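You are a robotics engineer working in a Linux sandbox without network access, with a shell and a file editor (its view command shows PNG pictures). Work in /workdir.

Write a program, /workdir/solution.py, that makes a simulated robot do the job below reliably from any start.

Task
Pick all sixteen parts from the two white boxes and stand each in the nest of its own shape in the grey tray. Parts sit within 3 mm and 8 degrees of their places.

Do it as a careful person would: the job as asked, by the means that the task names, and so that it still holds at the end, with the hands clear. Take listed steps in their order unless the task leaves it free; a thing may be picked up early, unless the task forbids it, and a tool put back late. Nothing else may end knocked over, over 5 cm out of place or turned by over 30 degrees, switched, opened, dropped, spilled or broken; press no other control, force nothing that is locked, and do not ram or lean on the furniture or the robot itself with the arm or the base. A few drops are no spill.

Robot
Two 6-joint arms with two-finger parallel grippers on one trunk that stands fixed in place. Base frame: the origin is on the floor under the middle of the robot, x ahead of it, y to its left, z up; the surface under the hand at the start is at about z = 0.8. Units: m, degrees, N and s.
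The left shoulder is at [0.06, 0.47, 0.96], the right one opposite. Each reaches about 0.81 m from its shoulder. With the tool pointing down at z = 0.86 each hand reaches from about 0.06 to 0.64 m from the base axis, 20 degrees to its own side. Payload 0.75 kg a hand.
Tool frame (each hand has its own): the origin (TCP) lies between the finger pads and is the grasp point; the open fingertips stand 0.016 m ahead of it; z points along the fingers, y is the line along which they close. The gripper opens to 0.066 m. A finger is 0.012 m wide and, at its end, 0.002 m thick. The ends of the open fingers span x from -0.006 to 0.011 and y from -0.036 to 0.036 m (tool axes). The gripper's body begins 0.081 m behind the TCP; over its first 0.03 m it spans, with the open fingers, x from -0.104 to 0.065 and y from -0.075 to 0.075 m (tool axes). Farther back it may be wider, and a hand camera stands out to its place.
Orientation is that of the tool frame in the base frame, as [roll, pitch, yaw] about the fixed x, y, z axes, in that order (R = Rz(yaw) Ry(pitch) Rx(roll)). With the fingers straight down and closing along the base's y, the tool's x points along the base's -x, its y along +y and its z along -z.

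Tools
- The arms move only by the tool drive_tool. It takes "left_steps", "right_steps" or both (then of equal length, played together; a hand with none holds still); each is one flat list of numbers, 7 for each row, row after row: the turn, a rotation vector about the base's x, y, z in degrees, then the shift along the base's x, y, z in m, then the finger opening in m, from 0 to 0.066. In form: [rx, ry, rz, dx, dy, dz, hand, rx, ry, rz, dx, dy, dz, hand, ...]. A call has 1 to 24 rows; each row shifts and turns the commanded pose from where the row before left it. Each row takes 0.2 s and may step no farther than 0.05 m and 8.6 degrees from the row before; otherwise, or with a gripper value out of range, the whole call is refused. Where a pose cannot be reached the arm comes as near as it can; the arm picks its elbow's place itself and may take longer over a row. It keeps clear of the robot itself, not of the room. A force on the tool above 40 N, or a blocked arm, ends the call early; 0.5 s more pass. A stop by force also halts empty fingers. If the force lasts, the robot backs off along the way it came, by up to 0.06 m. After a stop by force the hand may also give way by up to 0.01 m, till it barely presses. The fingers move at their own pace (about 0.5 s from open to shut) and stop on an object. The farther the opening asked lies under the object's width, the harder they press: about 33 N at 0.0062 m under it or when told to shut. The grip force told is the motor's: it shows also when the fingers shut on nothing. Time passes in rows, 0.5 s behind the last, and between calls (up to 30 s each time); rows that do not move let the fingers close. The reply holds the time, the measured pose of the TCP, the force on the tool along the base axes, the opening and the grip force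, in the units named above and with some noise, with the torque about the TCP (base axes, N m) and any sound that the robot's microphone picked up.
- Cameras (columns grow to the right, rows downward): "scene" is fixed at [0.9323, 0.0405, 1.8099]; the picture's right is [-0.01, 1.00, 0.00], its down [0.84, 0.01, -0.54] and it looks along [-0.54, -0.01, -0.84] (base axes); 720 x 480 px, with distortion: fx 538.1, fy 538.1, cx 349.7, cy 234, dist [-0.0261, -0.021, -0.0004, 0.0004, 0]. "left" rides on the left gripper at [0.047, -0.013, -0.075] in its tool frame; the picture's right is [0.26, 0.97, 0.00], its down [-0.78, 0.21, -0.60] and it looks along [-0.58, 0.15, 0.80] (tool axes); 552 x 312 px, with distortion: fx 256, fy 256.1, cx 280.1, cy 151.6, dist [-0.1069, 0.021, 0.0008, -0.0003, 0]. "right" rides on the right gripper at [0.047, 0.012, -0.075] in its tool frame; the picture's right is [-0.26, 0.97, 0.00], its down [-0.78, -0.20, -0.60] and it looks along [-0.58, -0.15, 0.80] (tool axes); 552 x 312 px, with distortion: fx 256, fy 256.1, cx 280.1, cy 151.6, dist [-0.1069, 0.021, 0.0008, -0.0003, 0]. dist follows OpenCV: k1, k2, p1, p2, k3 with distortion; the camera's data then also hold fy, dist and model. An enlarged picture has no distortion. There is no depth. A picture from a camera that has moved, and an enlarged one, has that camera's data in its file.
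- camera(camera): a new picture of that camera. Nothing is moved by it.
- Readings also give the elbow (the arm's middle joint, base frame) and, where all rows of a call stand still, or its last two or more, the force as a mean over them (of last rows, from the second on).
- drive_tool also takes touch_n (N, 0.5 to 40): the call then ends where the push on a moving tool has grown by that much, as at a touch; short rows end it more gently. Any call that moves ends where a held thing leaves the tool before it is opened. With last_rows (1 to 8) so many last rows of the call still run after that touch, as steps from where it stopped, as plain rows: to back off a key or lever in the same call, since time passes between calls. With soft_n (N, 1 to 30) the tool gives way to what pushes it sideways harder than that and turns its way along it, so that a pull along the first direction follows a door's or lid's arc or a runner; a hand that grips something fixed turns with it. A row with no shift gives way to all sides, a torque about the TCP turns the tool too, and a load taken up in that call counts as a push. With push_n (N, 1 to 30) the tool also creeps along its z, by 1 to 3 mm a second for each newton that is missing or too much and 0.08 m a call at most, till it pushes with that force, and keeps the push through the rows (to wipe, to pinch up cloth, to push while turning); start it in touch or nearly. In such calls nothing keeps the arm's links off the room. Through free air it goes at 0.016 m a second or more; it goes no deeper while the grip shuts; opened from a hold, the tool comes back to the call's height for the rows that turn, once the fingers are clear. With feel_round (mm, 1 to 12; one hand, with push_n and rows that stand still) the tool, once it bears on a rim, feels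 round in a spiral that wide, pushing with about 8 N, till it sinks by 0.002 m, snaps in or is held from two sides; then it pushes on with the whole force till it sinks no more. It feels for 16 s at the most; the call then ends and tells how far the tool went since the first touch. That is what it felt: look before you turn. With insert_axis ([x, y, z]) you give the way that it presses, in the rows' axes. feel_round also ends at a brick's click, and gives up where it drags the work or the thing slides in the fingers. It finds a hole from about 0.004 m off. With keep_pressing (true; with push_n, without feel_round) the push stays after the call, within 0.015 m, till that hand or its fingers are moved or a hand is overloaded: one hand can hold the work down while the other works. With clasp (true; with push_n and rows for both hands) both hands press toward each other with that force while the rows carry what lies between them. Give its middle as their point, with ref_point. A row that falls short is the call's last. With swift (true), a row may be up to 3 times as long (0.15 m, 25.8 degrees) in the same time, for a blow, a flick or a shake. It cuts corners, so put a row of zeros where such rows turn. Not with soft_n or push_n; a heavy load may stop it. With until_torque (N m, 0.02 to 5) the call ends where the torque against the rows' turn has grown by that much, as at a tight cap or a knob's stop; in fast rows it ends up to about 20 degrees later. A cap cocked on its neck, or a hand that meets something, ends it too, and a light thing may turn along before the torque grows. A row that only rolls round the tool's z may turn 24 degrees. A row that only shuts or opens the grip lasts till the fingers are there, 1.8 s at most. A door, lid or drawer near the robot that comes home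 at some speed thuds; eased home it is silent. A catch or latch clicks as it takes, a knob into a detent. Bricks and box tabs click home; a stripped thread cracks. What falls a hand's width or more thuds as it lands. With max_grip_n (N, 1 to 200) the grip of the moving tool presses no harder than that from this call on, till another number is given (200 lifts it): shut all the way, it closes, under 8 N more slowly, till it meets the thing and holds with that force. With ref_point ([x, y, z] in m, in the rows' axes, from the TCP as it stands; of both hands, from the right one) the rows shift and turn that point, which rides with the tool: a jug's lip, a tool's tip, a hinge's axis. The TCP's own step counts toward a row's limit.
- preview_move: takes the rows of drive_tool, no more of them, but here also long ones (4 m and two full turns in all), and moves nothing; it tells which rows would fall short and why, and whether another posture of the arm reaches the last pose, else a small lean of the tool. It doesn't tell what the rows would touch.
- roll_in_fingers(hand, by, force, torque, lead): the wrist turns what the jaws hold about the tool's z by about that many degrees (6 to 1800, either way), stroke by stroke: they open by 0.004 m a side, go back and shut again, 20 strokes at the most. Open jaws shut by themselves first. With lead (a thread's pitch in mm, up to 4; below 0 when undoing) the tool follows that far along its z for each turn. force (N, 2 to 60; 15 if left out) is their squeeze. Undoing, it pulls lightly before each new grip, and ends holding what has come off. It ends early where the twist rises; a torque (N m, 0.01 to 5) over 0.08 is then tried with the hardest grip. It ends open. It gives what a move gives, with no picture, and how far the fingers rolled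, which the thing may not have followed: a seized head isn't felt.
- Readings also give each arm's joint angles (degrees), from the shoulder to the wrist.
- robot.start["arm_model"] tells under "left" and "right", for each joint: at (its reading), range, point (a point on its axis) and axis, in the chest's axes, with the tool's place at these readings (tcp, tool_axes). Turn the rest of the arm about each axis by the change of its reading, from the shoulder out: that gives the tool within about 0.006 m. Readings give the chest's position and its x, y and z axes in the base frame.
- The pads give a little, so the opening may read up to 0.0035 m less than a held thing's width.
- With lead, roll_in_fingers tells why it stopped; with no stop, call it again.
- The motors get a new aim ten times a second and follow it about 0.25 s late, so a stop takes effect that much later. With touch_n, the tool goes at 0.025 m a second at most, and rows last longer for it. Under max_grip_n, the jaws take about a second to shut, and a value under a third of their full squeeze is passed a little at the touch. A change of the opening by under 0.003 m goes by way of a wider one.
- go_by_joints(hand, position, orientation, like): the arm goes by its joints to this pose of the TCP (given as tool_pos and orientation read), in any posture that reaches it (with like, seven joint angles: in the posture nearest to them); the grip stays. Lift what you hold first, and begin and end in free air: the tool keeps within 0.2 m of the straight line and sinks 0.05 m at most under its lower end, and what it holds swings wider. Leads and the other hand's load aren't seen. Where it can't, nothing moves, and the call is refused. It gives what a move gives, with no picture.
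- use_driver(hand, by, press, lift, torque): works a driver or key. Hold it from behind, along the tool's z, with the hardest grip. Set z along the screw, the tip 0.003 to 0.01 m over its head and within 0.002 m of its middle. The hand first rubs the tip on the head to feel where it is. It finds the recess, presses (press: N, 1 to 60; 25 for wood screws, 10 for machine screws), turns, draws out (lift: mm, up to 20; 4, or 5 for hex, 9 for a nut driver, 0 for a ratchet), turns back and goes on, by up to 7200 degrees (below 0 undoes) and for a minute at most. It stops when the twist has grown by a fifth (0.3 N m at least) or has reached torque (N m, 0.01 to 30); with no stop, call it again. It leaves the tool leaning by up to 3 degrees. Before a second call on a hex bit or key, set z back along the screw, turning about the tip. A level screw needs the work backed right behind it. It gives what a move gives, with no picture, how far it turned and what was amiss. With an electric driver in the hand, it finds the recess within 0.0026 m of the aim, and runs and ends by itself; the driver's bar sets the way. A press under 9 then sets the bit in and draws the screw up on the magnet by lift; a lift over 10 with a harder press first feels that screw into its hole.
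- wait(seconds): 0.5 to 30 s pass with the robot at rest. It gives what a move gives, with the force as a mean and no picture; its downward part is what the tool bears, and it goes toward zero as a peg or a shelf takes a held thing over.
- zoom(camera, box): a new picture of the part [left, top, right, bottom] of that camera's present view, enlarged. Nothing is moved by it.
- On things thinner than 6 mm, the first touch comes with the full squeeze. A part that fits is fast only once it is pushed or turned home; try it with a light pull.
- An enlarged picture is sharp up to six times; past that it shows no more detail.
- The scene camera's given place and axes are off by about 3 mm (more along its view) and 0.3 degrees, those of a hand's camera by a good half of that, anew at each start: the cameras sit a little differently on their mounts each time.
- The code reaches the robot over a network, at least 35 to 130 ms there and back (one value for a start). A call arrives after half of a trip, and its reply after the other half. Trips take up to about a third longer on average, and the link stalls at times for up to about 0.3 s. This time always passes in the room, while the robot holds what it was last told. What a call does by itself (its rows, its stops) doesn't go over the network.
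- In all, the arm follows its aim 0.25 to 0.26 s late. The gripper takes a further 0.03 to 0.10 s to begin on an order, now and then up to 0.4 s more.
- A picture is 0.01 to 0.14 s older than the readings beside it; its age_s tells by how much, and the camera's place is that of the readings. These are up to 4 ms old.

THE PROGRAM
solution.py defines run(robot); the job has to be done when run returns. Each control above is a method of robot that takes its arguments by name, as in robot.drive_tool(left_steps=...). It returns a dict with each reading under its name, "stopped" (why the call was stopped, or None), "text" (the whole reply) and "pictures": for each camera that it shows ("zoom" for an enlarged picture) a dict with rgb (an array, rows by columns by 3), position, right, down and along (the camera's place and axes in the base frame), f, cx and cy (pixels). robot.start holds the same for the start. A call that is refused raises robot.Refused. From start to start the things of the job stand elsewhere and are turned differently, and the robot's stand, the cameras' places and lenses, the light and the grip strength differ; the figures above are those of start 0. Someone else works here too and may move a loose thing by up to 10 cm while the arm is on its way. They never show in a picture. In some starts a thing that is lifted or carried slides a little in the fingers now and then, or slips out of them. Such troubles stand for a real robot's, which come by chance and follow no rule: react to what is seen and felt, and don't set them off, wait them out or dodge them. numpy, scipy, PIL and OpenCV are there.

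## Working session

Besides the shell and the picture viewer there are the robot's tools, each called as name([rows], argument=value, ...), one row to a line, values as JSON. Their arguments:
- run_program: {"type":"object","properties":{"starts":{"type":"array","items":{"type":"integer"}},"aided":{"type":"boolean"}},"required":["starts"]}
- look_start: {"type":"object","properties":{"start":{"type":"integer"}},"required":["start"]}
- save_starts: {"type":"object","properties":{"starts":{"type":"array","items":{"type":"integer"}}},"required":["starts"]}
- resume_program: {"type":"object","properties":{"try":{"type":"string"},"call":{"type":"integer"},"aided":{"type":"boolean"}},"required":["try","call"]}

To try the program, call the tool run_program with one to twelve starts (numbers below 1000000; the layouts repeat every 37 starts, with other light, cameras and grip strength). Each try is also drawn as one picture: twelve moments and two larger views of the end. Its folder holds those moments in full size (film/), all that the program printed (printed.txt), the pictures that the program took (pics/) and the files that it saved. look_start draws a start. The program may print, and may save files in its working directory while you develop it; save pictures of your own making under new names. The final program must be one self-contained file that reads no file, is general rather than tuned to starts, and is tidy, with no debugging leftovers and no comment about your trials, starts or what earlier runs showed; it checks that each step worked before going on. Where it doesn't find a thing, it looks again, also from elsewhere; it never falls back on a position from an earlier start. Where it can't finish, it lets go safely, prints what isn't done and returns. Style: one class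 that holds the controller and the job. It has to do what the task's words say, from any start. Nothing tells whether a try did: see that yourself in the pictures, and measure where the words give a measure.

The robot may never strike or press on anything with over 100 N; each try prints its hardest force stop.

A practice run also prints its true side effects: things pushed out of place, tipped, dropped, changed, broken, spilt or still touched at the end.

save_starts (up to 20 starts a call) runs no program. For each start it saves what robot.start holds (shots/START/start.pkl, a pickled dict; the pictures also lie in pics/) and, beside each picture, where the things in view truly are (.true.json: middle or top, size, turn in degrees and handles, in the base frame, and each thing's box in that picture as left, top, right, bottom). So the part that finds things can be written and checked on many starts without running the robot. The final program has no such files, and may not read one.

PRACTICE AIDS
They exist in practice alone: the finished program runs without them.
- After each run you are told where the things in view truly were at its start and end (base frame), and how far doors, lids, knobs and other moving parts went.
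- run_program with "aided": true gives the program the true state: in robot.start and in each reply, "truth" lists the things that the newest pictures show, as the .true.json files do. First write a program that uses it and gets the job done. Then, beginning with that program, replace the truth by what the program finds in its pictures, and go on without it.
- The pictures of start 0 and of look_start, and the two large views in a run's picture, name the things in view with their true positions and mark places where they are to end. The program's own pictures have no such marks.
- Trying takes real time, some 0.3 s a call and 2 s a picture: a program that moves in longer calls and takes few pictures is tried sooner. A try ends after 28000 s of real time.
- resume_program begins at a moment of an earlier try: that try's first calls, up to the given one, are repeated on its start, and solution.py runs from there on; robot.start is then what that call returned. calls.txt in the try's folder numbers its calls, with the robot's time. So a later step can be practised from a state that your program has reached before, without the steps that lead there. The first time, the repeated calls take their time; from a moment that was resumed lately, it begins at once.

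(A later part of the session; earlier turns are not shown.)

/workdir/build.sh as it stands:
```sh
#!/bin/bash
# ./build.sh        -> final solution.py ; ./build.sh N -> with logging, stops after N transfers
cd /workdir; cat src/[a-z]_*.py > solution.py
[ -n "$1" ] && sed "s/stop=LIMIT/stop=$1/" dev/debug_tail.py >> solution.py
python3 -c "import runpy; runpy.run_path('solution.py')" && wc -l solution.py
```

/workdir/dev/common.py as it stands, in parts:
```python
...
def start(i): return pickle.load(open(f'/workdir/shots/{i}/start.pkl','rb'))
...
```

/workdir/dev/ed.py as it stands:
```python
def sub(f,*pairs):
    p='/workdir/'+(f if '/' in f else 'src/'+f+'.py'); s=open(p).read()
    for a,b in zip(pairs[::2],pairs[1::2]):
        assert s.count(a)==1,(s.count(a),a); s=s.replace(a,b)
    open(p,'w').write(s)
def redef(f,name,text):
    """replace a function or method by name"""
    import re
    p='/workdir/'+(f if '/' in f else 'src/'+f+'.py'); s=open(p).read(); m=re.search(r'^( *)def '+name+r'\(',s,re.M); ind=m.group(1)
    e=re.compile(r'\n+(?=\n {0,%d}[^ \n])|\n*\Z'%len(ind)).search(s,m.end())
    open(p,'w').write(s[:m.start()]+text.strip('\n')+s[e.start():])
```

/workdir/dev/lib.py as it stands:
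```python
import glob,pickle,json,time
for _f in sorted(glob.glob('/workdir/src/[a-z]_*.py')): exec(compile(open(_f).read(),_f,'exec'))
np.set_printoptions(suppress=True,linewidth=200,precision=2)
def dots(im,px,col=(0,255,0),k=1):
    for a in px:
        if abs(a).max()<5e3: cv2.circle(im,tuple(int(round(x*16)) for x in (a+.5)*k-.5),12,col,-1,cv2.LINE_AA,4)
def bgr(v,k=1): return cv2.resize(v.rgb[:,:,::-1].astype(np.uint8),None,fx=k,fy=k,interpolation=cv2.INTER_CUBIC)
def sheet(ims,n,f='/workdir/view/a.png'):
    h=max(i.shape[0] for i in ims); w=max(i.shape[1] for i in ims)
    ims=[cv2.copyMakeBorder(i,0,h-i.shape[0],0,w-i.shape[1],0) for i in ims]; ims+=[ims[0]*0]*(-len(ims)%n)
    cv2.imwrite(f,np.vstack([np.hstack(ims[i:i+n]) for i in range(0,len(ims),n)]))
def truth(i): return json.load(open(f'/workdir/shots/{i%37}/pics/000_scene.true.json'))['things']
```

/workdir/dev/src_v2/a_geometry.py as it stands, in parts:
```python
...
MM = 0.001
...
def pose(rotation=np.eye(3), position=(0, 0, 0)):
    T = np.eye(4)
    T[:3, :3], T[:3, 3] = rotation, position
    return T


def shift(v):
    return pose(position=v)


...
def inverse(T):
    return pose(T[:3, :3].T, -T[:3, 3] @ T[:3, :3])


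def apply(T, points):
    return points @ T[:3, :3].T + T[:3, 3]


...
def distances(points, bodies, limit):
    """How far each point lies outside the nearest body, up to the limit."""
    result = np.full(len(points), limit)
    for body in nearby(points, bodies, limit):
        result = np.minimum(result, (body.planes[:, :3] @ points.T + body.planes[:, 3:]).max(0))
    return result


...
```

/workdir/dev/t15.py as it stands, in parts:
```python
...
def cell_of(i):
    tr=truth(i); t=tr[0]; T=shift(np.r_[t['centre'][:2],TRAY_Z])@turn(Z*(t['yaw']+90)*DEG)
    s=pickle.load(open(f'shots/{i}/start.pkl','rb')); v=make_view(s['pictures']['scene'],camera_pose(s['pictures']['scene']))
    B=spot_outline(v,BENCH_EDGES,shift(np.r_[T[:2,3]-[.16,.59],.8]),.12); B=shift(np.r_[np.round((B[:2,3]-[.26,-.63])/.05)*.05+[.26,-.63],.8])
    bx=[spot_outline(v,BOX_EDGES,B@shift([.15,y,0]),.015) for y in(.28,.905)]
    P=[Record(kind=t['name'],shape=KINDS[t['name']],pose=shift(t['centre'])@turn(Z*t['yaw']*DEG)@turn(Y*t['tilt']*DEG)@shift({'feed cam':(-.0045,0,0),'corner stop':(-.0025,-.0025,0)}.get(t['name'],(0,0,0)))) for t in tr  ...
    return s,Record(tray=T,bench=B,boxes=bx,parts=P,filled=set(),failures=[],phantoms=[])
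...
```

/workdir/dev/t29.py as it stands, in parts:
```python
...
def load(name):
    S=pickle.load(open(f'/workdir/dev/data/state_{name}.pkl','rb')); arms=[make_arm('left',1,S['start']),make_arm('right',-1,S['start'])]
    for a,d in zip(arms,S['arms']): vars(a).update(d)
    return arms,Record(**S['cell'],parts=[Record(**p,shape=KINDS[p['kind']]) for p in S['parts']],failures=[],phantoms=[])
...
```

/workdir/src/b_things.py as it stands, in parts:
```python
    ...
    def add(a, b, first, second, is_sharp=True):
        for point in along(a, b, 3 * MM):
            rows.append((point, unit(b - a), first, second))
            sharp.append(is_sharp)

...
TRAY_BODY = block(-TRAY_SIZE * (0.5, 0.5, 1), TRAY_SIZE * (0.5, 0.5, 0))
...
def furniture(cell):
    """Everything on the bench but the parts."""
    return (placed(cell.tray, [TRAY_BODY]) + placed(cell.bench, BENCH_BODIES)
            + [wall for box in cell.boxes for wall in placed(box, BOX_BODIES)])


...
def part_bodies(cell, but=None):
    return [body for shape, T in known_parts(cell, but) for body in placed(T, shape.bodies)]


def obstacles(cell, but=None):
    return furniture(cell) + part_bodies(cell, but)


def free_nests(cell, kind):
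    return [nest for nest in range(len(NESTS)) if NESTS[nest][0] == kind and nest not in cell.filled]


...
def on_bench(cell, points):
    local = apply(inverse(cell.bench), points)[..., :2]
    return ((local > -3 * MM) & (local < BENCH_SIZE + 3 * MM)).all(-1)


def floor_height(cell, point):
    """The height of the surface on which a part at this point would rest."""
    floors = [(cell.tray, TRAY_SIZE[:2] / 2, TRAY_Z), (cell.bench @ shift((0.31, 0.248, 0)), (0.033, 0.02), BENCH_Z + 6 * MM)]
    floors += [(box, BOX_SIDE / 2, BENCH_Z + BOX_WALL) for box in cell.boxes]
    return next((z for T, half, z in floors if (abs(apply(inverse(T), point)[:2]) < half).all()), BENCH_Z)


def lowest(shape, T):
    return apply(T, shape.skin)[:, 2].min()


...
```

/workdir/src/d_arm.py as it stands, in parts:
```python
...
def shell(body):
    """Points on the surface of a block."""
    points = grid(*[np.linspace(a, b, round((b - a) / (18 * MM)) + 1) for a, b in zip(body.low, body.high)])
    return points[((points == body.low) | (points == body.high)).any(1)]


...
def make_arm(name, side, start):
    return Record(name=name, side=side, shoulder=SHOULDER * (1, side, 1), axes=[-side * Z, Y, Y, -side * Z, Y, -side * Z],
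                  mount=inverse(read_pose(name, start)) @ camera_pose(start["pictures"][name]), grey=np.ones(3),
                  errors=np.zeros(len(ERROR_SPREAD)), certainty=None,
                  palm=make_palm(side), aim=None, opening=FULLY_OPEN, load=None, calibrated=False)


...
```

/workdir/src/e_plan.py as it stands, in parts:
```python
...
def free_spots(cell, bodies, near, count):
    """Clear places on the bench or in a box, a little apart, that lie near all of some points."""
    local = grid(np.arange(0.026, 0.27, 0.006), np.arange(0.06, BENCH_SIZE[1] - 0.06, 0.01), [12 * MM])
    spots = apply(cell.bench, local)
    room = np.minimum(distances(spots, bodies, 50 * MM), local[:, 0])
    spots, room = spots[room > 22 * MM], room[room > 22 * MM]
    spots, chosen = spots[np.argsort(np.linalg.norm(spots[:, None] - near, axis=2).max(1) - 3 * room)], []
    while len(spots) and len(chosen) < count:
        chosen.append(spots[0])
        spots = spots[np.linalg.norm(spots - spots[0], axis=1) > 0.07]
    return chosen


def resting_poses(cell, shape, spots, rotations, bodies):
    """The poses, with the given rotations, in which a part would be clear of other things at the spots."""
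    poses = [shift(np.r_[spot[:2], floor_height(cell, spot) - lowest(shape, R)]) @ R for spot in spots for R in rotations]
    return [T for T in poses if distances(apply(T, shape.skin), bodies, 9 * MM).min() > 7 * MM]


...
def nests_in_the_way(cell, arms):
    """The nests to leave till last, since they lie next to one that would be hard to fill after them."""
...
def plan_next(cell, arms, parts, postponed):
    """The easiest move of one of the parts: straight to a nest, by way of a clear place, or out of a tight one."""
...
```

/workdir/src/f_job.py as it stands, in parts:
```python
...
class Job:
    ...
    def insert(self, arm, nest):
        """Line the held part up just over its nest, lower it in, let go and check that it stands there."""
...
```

```bash
cd /workdir && python - <<'EOF'
import sys; sys.path.insert(0,'/workdir/dev')
from ed import *
sub('e_plan','np.arange(0.026, 0.27, 0.006)','np.arange(0.02, 0.27, 0.005)','50 * MM), local[:, 0])','50 * MM), local[:, 0] + 6 * MM)',
'spots[room > 22 * MM], room[room > 22 * MM]','spots[room > 18 * MM], room[room > 18 * MM]','9 * MM).min() > 7 * MM]','9 * MM).min() > 4.5 * MM]')
EOF
./build.sh 45; grep -h "SURVEY" runs/014_start20/log.txt | cut -c1-50 | head -3; cat > dev/t30.py <<'EOF'
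# planner coverage with moved tray and parts
from t15 import *
for seed in range(int(sys.argv[1]),int(sys.argv[2])):
    rng=np.random.default_rng(seed); i=seed%37; s,cell=cell_of(i); arms=[make_arm('left',1,s),make_arm('right',-1,s)]; t0=time.time(); out=[]
    e=rng.normal(0,.005,2)
    for a in arms: a.errors[12:14]=e
    others=furniture(cell)[1:]+part_bodies(cell)
    for k in range(300):
        d=np.r_[rng.uniform(-.08,.08,2),0]; T=shift(d)@cell.tray; pts=apply(T,shell(TRAY_BODY))
        if np.linalg.norm(d)>.025 and distances(pts,others,.01).min()>0 and on_bench(cell,pts).all(): cell.tray=T; break
    for p in rng.choice(cell.parts,4,replace=False):
        for k in range(100):
            P=shift(np.r_[rng.uniform(-.07,.07,2),0])@p.pose; P=shift(Z*(floor_height(cell,P[:3,3])-lowest(p.shape,P)))@P; pts=apply(P,p.shape.skin)
            if distances(pts,obstacles(cell,p),.01).min()>.005 and on_bench(cell,pts).all(): p.pose=P; break
    post=nests_in_the_way(cell,arms); n=0
    for k in range(45):
        m=plan_next(cell,arms,cell.parts,post)
        if not m and post: post=set(); continue
        if not m: break
        n+=1
        if m.drag is not None or max(m.start.cost,m.end.cost)>42: out.append(f"{'D' if m.drag is not None else ''}[{m.part.kind[:4]}>{m.nest} {m.start.cost:.0f}+{m.end.cost:.0f}]")
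        if m.nest is None: m.part.pose=m.end.pose
        else: cell.filled.add(m.nest); cell.parts=[p for p in cell.parts if p is not m.part]
    print(seed,i,(d[:2]/MM).round(),n,*out,'LEFT' if cell.parts else '',*[(p.kind,(apply(inverse(cell.bench),p.pose[:3,3])[:2]/MM).round().tolist(),free_nests(cell,p.kind)) for p in cell.parts],f'{time.time()-t0:.0f}s',flush=True)
EOF
export OMP_NUM_THREADS=1; (timeout 570 python dev/t30.py 0 37 > /tmp/a.txt 2>&1 & timeout 570 python dev/t30.py 37 74 > /tmp/b.txt 2>&1; wait); cat /tmp/a.txt /tmp/b.txt | wc -l; cat /tmp/a.txt /tmp/b.txt | grep ">\|LEFT\|Error" | cut -c1-260
```

```text
1800 solution.py
[17 8s c18] SURVEY tray [486.  20.] filled 0 clamp
[60 90s c49] SURVEY tray [497.3  -7.5] filled 0 pu
[78 127s c72] SURVEY tray [497.3  -7.5] filled 0 p
74
4 4 [-11.  46.] 21 D[corn>None 9+7]  8s
11 11 [ 26. -36.] 20 LEFT ('feed cam', [228.0, 361.0], [15]) 17s
21 21 [-9. 25.] 18 LEFT ('hex spacer', [375.0, 430.0], [10]) 13s
22 22 [ 17. -72.] 19 D[squa>None 16+9]  6s
23 23 [-14. -24.] 21 [clam>None 115+14] D[feed>None 21+17]  20s
24 24 [ 34. -14.] 23 D[feed>None 0+0]  15s
26 26 [  1. -25.] 20 D[squa>None 15+9]  11s
30 30 [-40.  23.] 17 D[feed>None 23+7]  11s
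40 3 [ -4. -26.] 19 [feed>None 43+7]  6s
41 4 [-26.  19.] 21 D[corn>None 9+7]  8s
42 5 [-21.  68.] 20 D[squa>None 13+19]  16s
48 11 [ 2. 31.] 20 [clam>14 47+9]  17s
50 13 [-42.  24.] 16 D[hex >None 48+12]  8s
57 20 [-17. -55.] 20 D[hex >None 2+8]  26s
60 23 [11. 45.] 22 [clam>None 115+14] D[feed>None 21+17]  24s
63 26 [-49.   1.] 19 D[squa>None 15+9]  11s
67 30 [  2. -32.] 18 D[feed>None 23+7]  13s
```

```bash
cd /workdir && cat build.sh && wc -l src/*.py && cat src/f_job.py
```

```text
#!/bin/bash
# ./build.sh        -> final solution.py ; ./build.sh N -> with logging, stops after N transfers
cd /workdir; cat src/[a-z]_*.py > solution.py
[ -n "$1" ] && sed "s/stop=LIMIT/stop=$1/" dev/debug_tail.py >> solution.py
python3 -c "import runpy; runpy.run_path('solution.py')" && wc -l solution.py
  160 src/a_geometry.py
  202 src/b_things.py
  423 src/c_vision.py
  162 src/d_arm.py
  312 src/e_plan.py
  462 src/f_job.py
 1721 total
# ---------------------------------------------------------------- the job

# Views of the tray for calibrating an arm: height of the tool, then its lean, sway and roll in degrees.
CALIBRATION_VIEWS = ((0.97, 10, 0, 0), (0.93, 0, -12, 70), (0.91, 28, 0, 140), (0.90, -8, 0, 0), (0.92, 15, 12, -80))

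# Expected shift and turn of the tray as a hand sees it and of a part that stands on the bench;
# then, in the tool's frame, of a part that has shifted in the fingers and of one that has not.
TRAY_SPREAD = np.r_[np.array([2, 2, 0.3]) * MM, np.array([0.1, 0.1, 0.15]) * DEG]
PART_SPREAD = np.r_[np.array([20, 20, 0.5]) * MM, np.array([0.15, 0.15, 20]) * DEG]
LOAD_SPREAD = np.r_[np.array([2, 2, 0.7]) * MM, np.array([0.5, 1, 5]) * DEG]
STEADY_SPREAD = np.r_[np.array([0.3, 0.3, 0.1]) * MM, np.array([0.15, 0.3, 0.2]) * DEG]

# Where to aim (mm) after each landing on a nest's rim: away from the hand's camera, and across its view.
FEELERS = ((0, 0), (-1.1, 0), (1.1, 0), (0, 1.1), (0, -1.1), (-2.2, 0), (2.2, 0))

PATIENCE = 8  # rounds in a row that may seat no part


class Job:
    """The controller of both arms and the job. A step that fails raises RuntimeError and leads to a new survey."""

    def __init__(self, robot):
        self.robot = robot
        self.arms = [make_arm("left", 1, robot.start), make_arm("right", -1, robot.start)]
        self.scene_camera = camera_pose(robot.start["pictures"]["scene"])
        self.scene, self.views, self.first_views = None, [], {}
        self.cell = Record(tray=None, bench=None, boxes=[], parts=[], filled=set(), failures=[], phantoms=[])
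        self.read(robot.start)
        for arm in self.arms:
            arm.aim = command_for(arm, arm.joints)

    # ------------------------------------------------------------ moving

    def read(self, reply):
        for arm in self.arms:
            arm.joints = backward(arm, read_pose(arm.name, reply))
            arm.width = reply[arm.name + "_width"]

    def drive(self, arm, path, pace, learning):
        """Follow a path of joint readings, leading each joint by its dead band.

        The robot does not report its command. The estimate of it takes up a share (learning) of what the move missed.
        """
        aims, expected = [arm.aim], command_for(arm, arm.joints)
        band = dead_band(arm, arm.joints)
        lead = np.clip(arm.aim - expected, -band, band)
        for before, after in zip([arm.joints] + path, path):
            band = dead_band(arm, after)
            lead = np.clip(lead + 8 * (after - before), -band, band)
            aims.append(command_for(arm, after) + lead)
            expected = np.clip(expected, aims[-1] - band, aims[-1] + band)
        reply = self.play(arm, paced(arm, aims, pace))
        if arm.joints[2] < JOINT_RANGE[2, 0]:  # a stretched arm settles late
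            self.read(self.robot.wait(seconds=0.7))
        arm.aim = aims[-1] + (1 if "out of reach" in reply["text"] else learning) * (command_for(arm, arm.joints) - expected)

    def play(self, arm, steps):
        rows = np.c_[steps[:, 3:] / DEG, steps[:, :3], np.full(len(steps), min(arm.opening, FULLY_OPEN))]
        for first in range(0, len(rows), 24):
            reply = self.robot.drive_tool(**{arm.name + "_steps": rows[first:first + 24].ravel().tolist()})
            self.read(reply)
            if reply["stopped"]:
                arm.aim = command_for(arm, arm.joints)
                raise RuntimeError(f"the {arm.name} arm was stopped ({reply['stopped']})")
        return reply

    def set_fingers(self, arm, opening):
        arm.opening = opening
        self.play(arm, np.zeros((2, 6)))

    def steer(self, arm, target, pace=0.4, pressing=False):
        """Go straight to a tool pose nearby, or as near to it as the arm reaches."""
        self.drive(arm, straight(arm, true_pose(arm, arm.joints), target), pace, 0 if pressing else 0.3)

    def travel(self, arm, target):
        """Go round all known things to a tool pose, slowly where the way is narrow."""
        points = finger_points(max(arm.width, arm.opening))
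        if arm.load:
            points = np.vstack([points, apply(arm.load.held, arm.load.shape.skin)])
        path, room = plan_route(arm, target, points, [] if self.cell.bench is None else obstacles(self.cell))
        self.drive(arm, path, 1 if room > 7 * MM else 0.4, 0.5)

    def park(self, but=None):
        for arm in self.arms:
            if arm is not but and abs(arm.joints - PARKED).max() > 8 * DEG:
                self.travel(arm, true_pose(arm, PARKED))

    # ------------------------------------------------------------ looking

    def scene_view(self):
        grey = self.scene.grey if self.scene else np.ones(3)
        self.scene = make_view(self.robot.camera(camera="scene")["pictures"]["scene"], self.scene_camera, grey)

    def zoom(self, centre, half):
        """An enlarged scene view of a patch of the bench, or None if it lies outside the picture."""
        corners = centre + grid((-half[0], half[0]), (-half[1], half[1]), (-22 * MM, 26 * MM))
        pixels = np.clip(project(self.scene, corners), 0, self.scene.size)
        if np.ptp(pixels, axis=0).min() < 20:
            return None
        reply = self.robot.zoom(camera="scene", box=np.r_[pixels.min(0), pixels.max(0)].tolist())
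        return make_view(reply["pictures"]["zoom"], self.scene_camera, self.scene.grey)

    def tray_view(self, tray):
        return self.zoom(tray[:3, 3], abs(tray[:2, :2]) @ TRAY_SIZE[:2] / 2) or self.scene

    def hand_view(self, arm):
        """A new view of the hand's camera, with the fingers that block some of it."""
        tool = true_pose(arm, arm.joints)
        view = make_view(self.robot.camera(camera=arm.name)["pictures"][arm.name], tool @ lens(arm), arm.grey)
        view.fingers = placed(tool, fingers(arm.width))
        return view

    def find_tray(self):
        """Find the empty tray, and correct the scene camera's pose so that the tray lies flat on the bench."""
        self.scene_view()
        guess = spot_tray(self.scene)
        view = self.tray_view(guess)
        tray = search_tray(view, guess, [], 24)
        if tray is None:
            raise RuntimeError("the tray was not found")
        level = motion(np.r_[0, 0, 0, aligning(tray[:3, 2], Z)], self.scene_camera[:3, 3])
        correction = shift(Z * (TRAY_Z - (level @ tray)[2, 3])) @ level
        self.scene_camera = self.scene.camera = view.camera = correction @ self.scene_camera
        self.cell.tray = correction @ tray
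        self.scene.grey = view.grey = tray_tint(view, self.cell.tray, [])
        return view

    def follow_tray(self):
        """See whether the tray is still in its place, and if not, where it is now."""
        self.scene_view()
        cell, edges = self.cell, tray_edges(self.cell.filled)
        for moved in (False, True):
            guess = spot_outline(self.scene, edges[::3], cell.tray, 0.12, np.arange(-45, 46, 2) * DEG) if moved else cell.tray
            view = self.tray_view(guess)
            tray = fit(view, lambda _: edges, guess, LEVEL, (8, 6, 4, 3, 2))
            if edge_support(view, *image_edges(view, tray, edges)[1:])[0] > 0.42:
                if abs(apply(tray, edges[:, 0]) - apply(cell.tray, edges[:, 0])).max() > 1.5 * MM:
                    cell.tray, self.first_views = tray, {}
                return view
        raise RuntimeError("the tray was not found")

    def locate_furniture(self):
        cell = self.cell
        if cell.bench is None:
            cell.bench = spot_outline(self.scene, BENCH_EDGES, shift(np.r_[cell.tray[:2, 3] - (0.16, 0.59), BENCH_Z]), 0.15)
        cell.boxes = [spot_outline(self.scene, BOX_EDGES, cell.bench @ shift((0.15, y, 0)), 0.11, np.arange(-8, 9, 2) * DEG)
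                      for y in (0.28, 0.905)]

    def add_view(self, view, seeds):
        view.seeds = seeds[in_picture(view, project(view, seeds)) & on_bench(self.cell, seeds)]
        if len(view.seeds):
            self.views.append(view)

    def survey(self):
        """Find the tray, the furniture, the filled nests and the loose parts with the scene camera."""
        cell = self.cell
        self.park()
        view = self.find_tray() if cell.tray is None else self.follow_tray()
        self.locate_furniture()
        cell.filled = {nest for nest in range(len(NESTS)) if is_seated(view, cell.tray, nest)}
        cell.parts, self.views = [], []
        if missing_kinds(cell, []):
            for centre in apply(cell.bench, grid((0.115, 0.355), np.arange(0.085, BENCH_SIZE[1], 0.21), [TRAY_SIZE[2]])):
                view = self.zoom(centre, (0.16, 0.135))
                if view:
                    view.before = self.first_views.setdefault(tuple(centre), view)
                    self.add_view(view, centre + SEED_STEP * grid(np.arange(-3.5, 4), range(-3, 4), [0]))
            cell.parts = find_parts(cell, self.views)

    def sweep(self):
        """Look over the whole bench with the hands, for parts that the scene camera does not show."""
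        cell = self.cell
        seeds = apply(cell.bench, grid(*[np.arange(10 * MM, size, SEED_STEP) for size in BENCH_SIZE], [TRAY_SIZE[2]]))
        for arm in self.arms:
            self.park(but=arm)
            arm.opening = FULLY_OPEN
            for side, depth in grid((0.08, 0.24, 0.4, 0.54), (-0.04, 0.08, 0.2)):
                point = apply(cell.bench, np.array([depth, BENCH_SIZE[1] / 2 + side * arm.side, 0.105]))
                self.travel(arm, lookout(arm, point, 60 * max(depth, 0), 0, 0))
                view = self.hand_view(arm)
                self.add_view(view, seeds[np.linalg.norm(seeds - view.camera[:3, 3], axis=1) < 0.25 + 0.3 * depth])
        cell.parts = find_parts(cell, self.views)

    def calibrate(self, arm):
        """Learn where the hand really is from a few looks at the tray, which has to stay in its place meanwhile."""
        place, sightings = self.cell.tray, 0
        arm.errors, arm.certainty = np.zeros(len(ERROR_SPREAD)), np.diag(ERROR_SPREAD ** -2.0)
        for height, lean, sway, roll in CALIBRATION_VIEWS:
            self.travel(arm, lookout(arm, np.r_[place[:2, 3] + (0, 0.05 * arm.side), height], lean, sway, roll))
            view = self.hand_view(arm)
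            screens = view.fingers + part_bodies(self.cell)
            tray = search_tray(view, place, screens, 32 if sightings else 56)
            if tray is not None and (sightings < 2 or np.linalg.norm((tray - place)[:3, 3]) < 14 * MM):
                learn_errors(arm, place @ inverse(tray) @ view.camera)
                if not sightings:
                    arm.grey = tray_tint(view, tray, screens)
                sightings += 1
        self.park()
        self.follow_tray()
        if self.cell.tray is not place:
            raise RuntimeError("the tray has moved")
        if sightings < 3:
            raise RuntimeError(f"the {arm.name} hand did not see the tray")
        arm.calibrated = True

    def see_part(self, arm, part, window):
        """Update a loose part's pose from the hand's camera."""
        view, T = self.hand_view(arm), part.pose
        screens = view.fingers + [body for body in obstacles(self.cell, part)
                                  if hidden(T[None, :3, 3], view.camera[:3, 3], [body], 45 * MM)[0]]
        plain = tilt(T) < 5 * DEG and floor_height(self.cell, T[:3, 3]) < TRAY_Z
        guesses = [motion(np.r_[part.ray * depth * window, Z * yaw * DEG], T[:3, 3]) @ T
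                   for depth in ((0,) if plain else (0, -1, 1)) for yaw in (0, -8, 8)]
        match = match_part(view, part.shape, guesses, window, PART_SPREAD if plain else UNBOUND / 4, screens, prior=T)
        if match.score < (0.42 if plain and part.score > SURE else 0.52):
            self.cell.phantoms.append(part)
            raise RuntimeError(f"the {part.kind} is not where it was seen")
        part.pose = nearest_twin(part.shape, match.pose, T)

    def see_load(self, arm, view, fresh=False):
        """Update the pose of the held part in the tool's frame."""
        load, pads = arm.load, 9 * MM * Z
        if arm.width < 8 * MM:
            raise RuntimeError(f"the {load.kind} is not in the fingers")
        view = Record(**{**vars(view), "camera": lens(arm)})
        screens = fingers(arm.width) + placed(inverse(true_pose(arm, arm.joints)) @ self.cell.tray, [TRAY_BODY])
        steady = match_part(view, load.shape, [load.taken], 0, STEADY_SPREAD, screens, prior=load.taken, pivot=pads)
        match = match_part(view, load.shape, [load.taken], 3 * MM, LOAD_SPREAD, screens, prior=load.taken, pivot=pads)
        if match.score < 0.68:
            guesses = [motion(np.r_[Z * slide * MM, Y * pitch * DEG], pads) @ load.taken @ turn(Z * spin * DEG)
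                       for slide, pitch, spin in grid((0, 6), (0, -10, 10, -22, 22), range(-45, 46, 15))]
            moved = match_part(view, load.shape, guesses, 6 * MM, 3 * LOAD_SPREAD, screens, keep=6, pivot=pads)
            match = moved if moved.evidence > 1.25 * match.evidence else match
        if max(match.score, steady.score) < 0.4:
            raise RuntimeError(f"the {load.kind} is not seen in the fingers")
        if fresh or match.evidence > 1.08 * steady.evidence:
            load.held = load.taken = nearest_twin(load.shape, match.pose, load.taken)
        else:
            load.held = steady.pose

    def see_tray(self, arm, view, tray, nest):
        """The tray's pose as the hand sees it near a nest, given where it was seen before."""
        screens = view.fingers + part_bodies(self.cell)
        if arm.load:
            screens += placed(true_pose(arm, arm.joints) @ arm.load.held, arm.load.shape.bodies)
        seen = fit(view, lambda T: nest_edges(view, T, screens), tray, TRAY_SPREAD, (10, 7, 5, 3, 2.5, 2.5),
                   pivot=(tray @ NESTS[nest][1])[:3, 3], signed=True)
        count, support = tray_support(view, seen, screens)
        if count > 12 and support < 0.5:
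            raise RuntimeError("the tray is not where it was seen")
        return seen if count * support > 10 else tray

    # ------------------------------------------------------------ handling

    def approach(self, move):
        """Go near a part and look at it. Tells whether it lies as the move assumed."""
        arm, part = move.arm, move.part
        self.park(but=arm)
        part.pose, arm.opening = move.start.pose, move.start.opening
        self.travel(arm, backed(part.pose @ move.grip.pose, RISE))
        self.see_part(arm, part, 12 * MM)
        change = np.linalg.norm(difference(part.pose, move.start.pose).reshape(2, 3), axis=1)
        return (change < (9 * MM, 9 * DEG)).all()

    def reach(self, arm, part, grip):
        """Bring the open fingers to their place at a part."""
        for _ in range(4):
            self.steer(arm, backed(part.pose @ grip.pose, 20 * MM), 0.3)
            self.see_part(arm, part, 4 * MM)
            miss = (inverse(part.pose @ grip.pose) @ true_pose(arm, arm.joints))[1, 3]
            if abs(miss) < max(arm.opening - grip.width, 6 * MM) / 5:
                break
        for _ in range(3):
            self.steer(arm, part.pose @ grip.pose, 0.25)
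            miss = np.linalg.norm(difference(part.pose @ grip.pose, true_pose(arm, arm.joints))[:3])
            if not 2.5 * MM < miss < 8 * MM:
                break
        if miss > 6 * MM:
            raise RuntimeError(f"the fingers did not get round the {part.kind}")

    def drag(self, arm, part, way):
        """Slide a part along a way under the fingertips."""
        tool = true_pose(arm, arm.joints)
        pressed = shift(-Z * 6 * MM) @ tool
        self.drive(arm, straight(arm, tool, pressed) + straight(arm, pressed, shift(way) @ pressed), 0.1, 0)
        self.steer(arm, shift(Z * 10 * MM) @ true_pose(arm, arm.joints))
        self.release(arm, arm.opening)
        part.pose = shift(way) @ part.pose
        self.see_part(arm, part, 12 * MM)

    def pick(self, arm, part, grip):
        opening = arm.opening
        part.held = part.taken = inverse(true_pose(arm, arm.joints)) @ part.pose
        self.set_fingers(arm, 0)
        if not 11 * MM < arm.width < grip.width + 4 * MM:
            self.cell.phantoms.append(part)
            self.release(arm, opening)
            raise RuntimeError(f"the fingers did not close on the {part.kind}")
        self.cell.parts = [other for other in self.cell.parts if other is not part]
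        arm.load = part
        self.steer(arm, shift(Z * RISE) @ true_pose(arm, arm.joints))
        self.see_load(arm, self.hand_view(arm), fresh=True)

    def carry(self, arm, goals):
        """Bring the held part over the handiest of some goal poses, and return that choice."""
        end = best_release(arm, goals, obstacles(self.cell))
        if end.cost == np.inf:
            raise RuntimeError(f"the {arm.load.kind} cannot be put down there as it is held")
        self.travel(arm, shift(Z * RISE) @ end.pose @ inverse(arm.load.held))
        return end

    def release(self, arm, opening):
        arm.load = None
        self.set_fingers(arm, opening)
        self.steer(arm, backed(true_pose(arm, arm.joints), RISE))

    def insert(self, arm, nest):
        """Line the held part up just over its nest, lower it in, let go and check that it stands there."""
        cell, load = self.cell, arm.load
        end = self.carry(arm, [seat(cell.tray, nest)])
        foot = -Z * np.sign(end.pose[2, 2]) * load.shape.height / 2
        tray, landings = cell.tray, 0
        for attempt in range(30):
            view, tool = self.hand_view(arm), true_pose(arm, arm.joints)
            self.see_load(arm, view)
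            tray = self.see_tray(arm, view, tray, nest)
            feeler = MM * np.dot(FEELERS[landings % len(FEELERS)], [np.cross(tool[:3, 1], Z), tool[:3, 1]])
            goal = shift(feeler) @ nearest_twin(load.shape, seat(tray, nest), tool @ load.held)
            miss = apply(tool @ load.held, foot) - apply(goal, foot)
            gap, aside = miss[2] - NEST_DEPTH, np.linalg.norm(miss[:2])
            askew = np.linalg.norm(difference(tool @ load.held, goal)[3:])
            hover = shift(Z * (NEST_DEPTH + 4 * MM)) @ goal @ inverse(load.held)
            if gap < -4.5 * MM and aside < 4 * MM and askew < 10 * DEG:
                break
            if strain(arm, hover, 8 * DEG) == np.inf:
                raise RuntimeError(f"the {load.kind} has turned too far in the fingers")
            if gap < 0 and (aside > 1.5 * MM or askew > 3 * DEG):
                self.steer(arm, shift(Z * (4 * MM - gap)) @ tool)
            elif gap > 8 * MM or aside > (0.9 + 0.03 * attempt) * MM or askew > 2.5 * DEG:
                self.steer(arm, hover)
            else:
                self.steer(arm, shift(-Z * (gap + 9 * MM) - miss * (0.5, 0.5, 0)) @ tool, 0.15, pressing=True)
                if apply(true_pose(arm, arm.joints) @ load.held, foot)[2] > tray[2, 3] - 4.5 * MM:
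                    self.steer(arm, shift(Z * 4 * MM) @ true_pose(arm, arm.joints))
                    landings += 1
        else:
            raise RuntimeError(f"the {load.kind} did not go into its nest")
        room = apply(tool, finger_points(end.opening))[:, 2].min() - tray[2, 3] - 2 * MM
        self.steer(arm, shift(-Z * min(room, miss[2])) @ tool, 0.15, pressing=True)
        self.release(arm, end.opening)
        cell.filled.add(nest)
        view = self.hand_view(arm)
        if not is_seated(view, self.see_tray(arm, view, tray, nest), nest):
            raise RuntimeError(f"the {load.kind} is not seen standing in its nest")

    def set_down(self, arm, goals):
        """Put the held part down on the bench in one of some poses."""
        load = arm.load
        end = self.carry(arm, goals)
        with suppress(RuntimeError):
            self.see_load(arm, self.hand_view(arm))
        tool = end.pose @ inverse(load.held)
        self.steer(arm, shift(Z * 8 * MM) @ tool)
        for depth in np.array([3, 7, 11]) * MM:
            self.steer(arm, shift(-Z * depth) @ tool, 0.15, pressing=True)
            if true_pose(arm, arm.joints)[2, 3] > tool[2, 3] - depth + MM:
                break
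        self.release(arm, end.opening)
        load.pose = end.pose
        self.cell.parts.append(load)
        self.see_part(arm, load, 8 * MM)

    def transfer(self, move):
        try:
            if not self.approach(move):
                return
            self.reach(move.arm, move.part, move.grip)
            if move.drag is not None:
                self.drag(move.arm, move.part, move.drag)
                return
            self.pick(move.arm, move.part, move.grip)
        except RuntimeError:
            self.cell.failures.append(move.start.pose @ move.grip.pose)
            raise
        if move.nest is None:
            self.set_down(move.arm, [move.end.pose])
        else:
            self.insert(move.arm, move.nest)

    def free_hands(self):
        """Draw the hands up and put down whatever they still hold."""
        self.read(self.robot.wait(seconds=0.5))
        for arm in self.arms:
            tool = true_pose(arm, arm.joints)
            if arm.opening == 0 and (arm.width < 8 * MM or not arm.load):
                arm.load = None
                self.set_fingers(arm, arm.width + 12 * MM)
            if tool[2, 3] < BENCH_Z + 0.075:
                way = min(BENCH_Z + 0.1 - tool[2, 3], RISE)
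                self.steer(arm, shift(Z * way) @ tool if arm.load else backed(tool, way))
            if arm.load:
                with suppress(RuntimeError):
                    self.follow_tray()
                bodies = obstacles(self.cell)
                spots = free_spots(self.cell, bodies, [tool[:3, 3]], 8)
                self.set_down(arm, ways_to_rest(self.cell, arm, spots, bodies))

    # ------------------------------------------------------------ the whole job

    def seat_parts(self, parts):
        """Move the parts until none of them is left or can be moved. Tells whether there was any move."""
        cell, count = self.cell, 0
        for postponed in (nests_in_the_way(cell, self.arms), set()) if parts else ():
            while count < 3 * len(parts) + 3:
                move = plan_next(cell, self.arms, [part for part in parts if id(part) in map(id, cell.parts)], postponed)
                if move is None:
                    break
                self.transfer(move)
                count += 1
        return count > 0

    def work(self, thorough):
        """One round: survey the bench and seat the parts that were found. Tells whether the survey found all seated."""
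        cell = self.cell
        self.free_hands()
        self.survey()
        if len(cell.filled) == len(NESTS):
            return True
        for arm in self.arms:
            if not arm.calibrated:
                self.calibrate(arm)
        # A part that lies on the tray hides nests, so it gets a round of its own. Doubtful sightings come last.
        sure = [part for part in cell.parts if part.score > SURE]
        strays = [part for part in sure if floor_height(cell, part.pose[:3, 3]) == TRAY_Z]
        if not self.seat_parts(strays) and not self.seat_parts(sure):
            if missing_kinds(cell, sure if thorough else cell.parts):
                self.sweep()
            self.seat_parts(cell.parts)
            cell.phantoms += cell.parts
        return False

    def run(self):
        troubles = RuntimeError, self.robot.Refused
        most, fruitless = 0, 0
        while fruitless < PATIENCE:
            try:
                if self.work(thorough=fruitless % 2 == 1):
                    print("All sixteen parts stand in their nests.")
                    return
            except troubles as trouble:
                print(f"Looking again, because {trouble}.")
            fruitless = 0 if len(self.cell.filled) > most else fruitless + 1
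            most = max(most, len(self.cell.filled))
        for step in (self.free_hands, self.free_hands, self.park):
            with suppress(*troubles):
                step()
        empty = [kind for nest, (kind, _) in enumerate(NESTS) if nest not in self.cell.filled]
        print("Not done:", "no part in the nest for " + ", ".join(empty) if empty else "the last check of the tray failed")


def run(robot):
    Job(robot).run()
```

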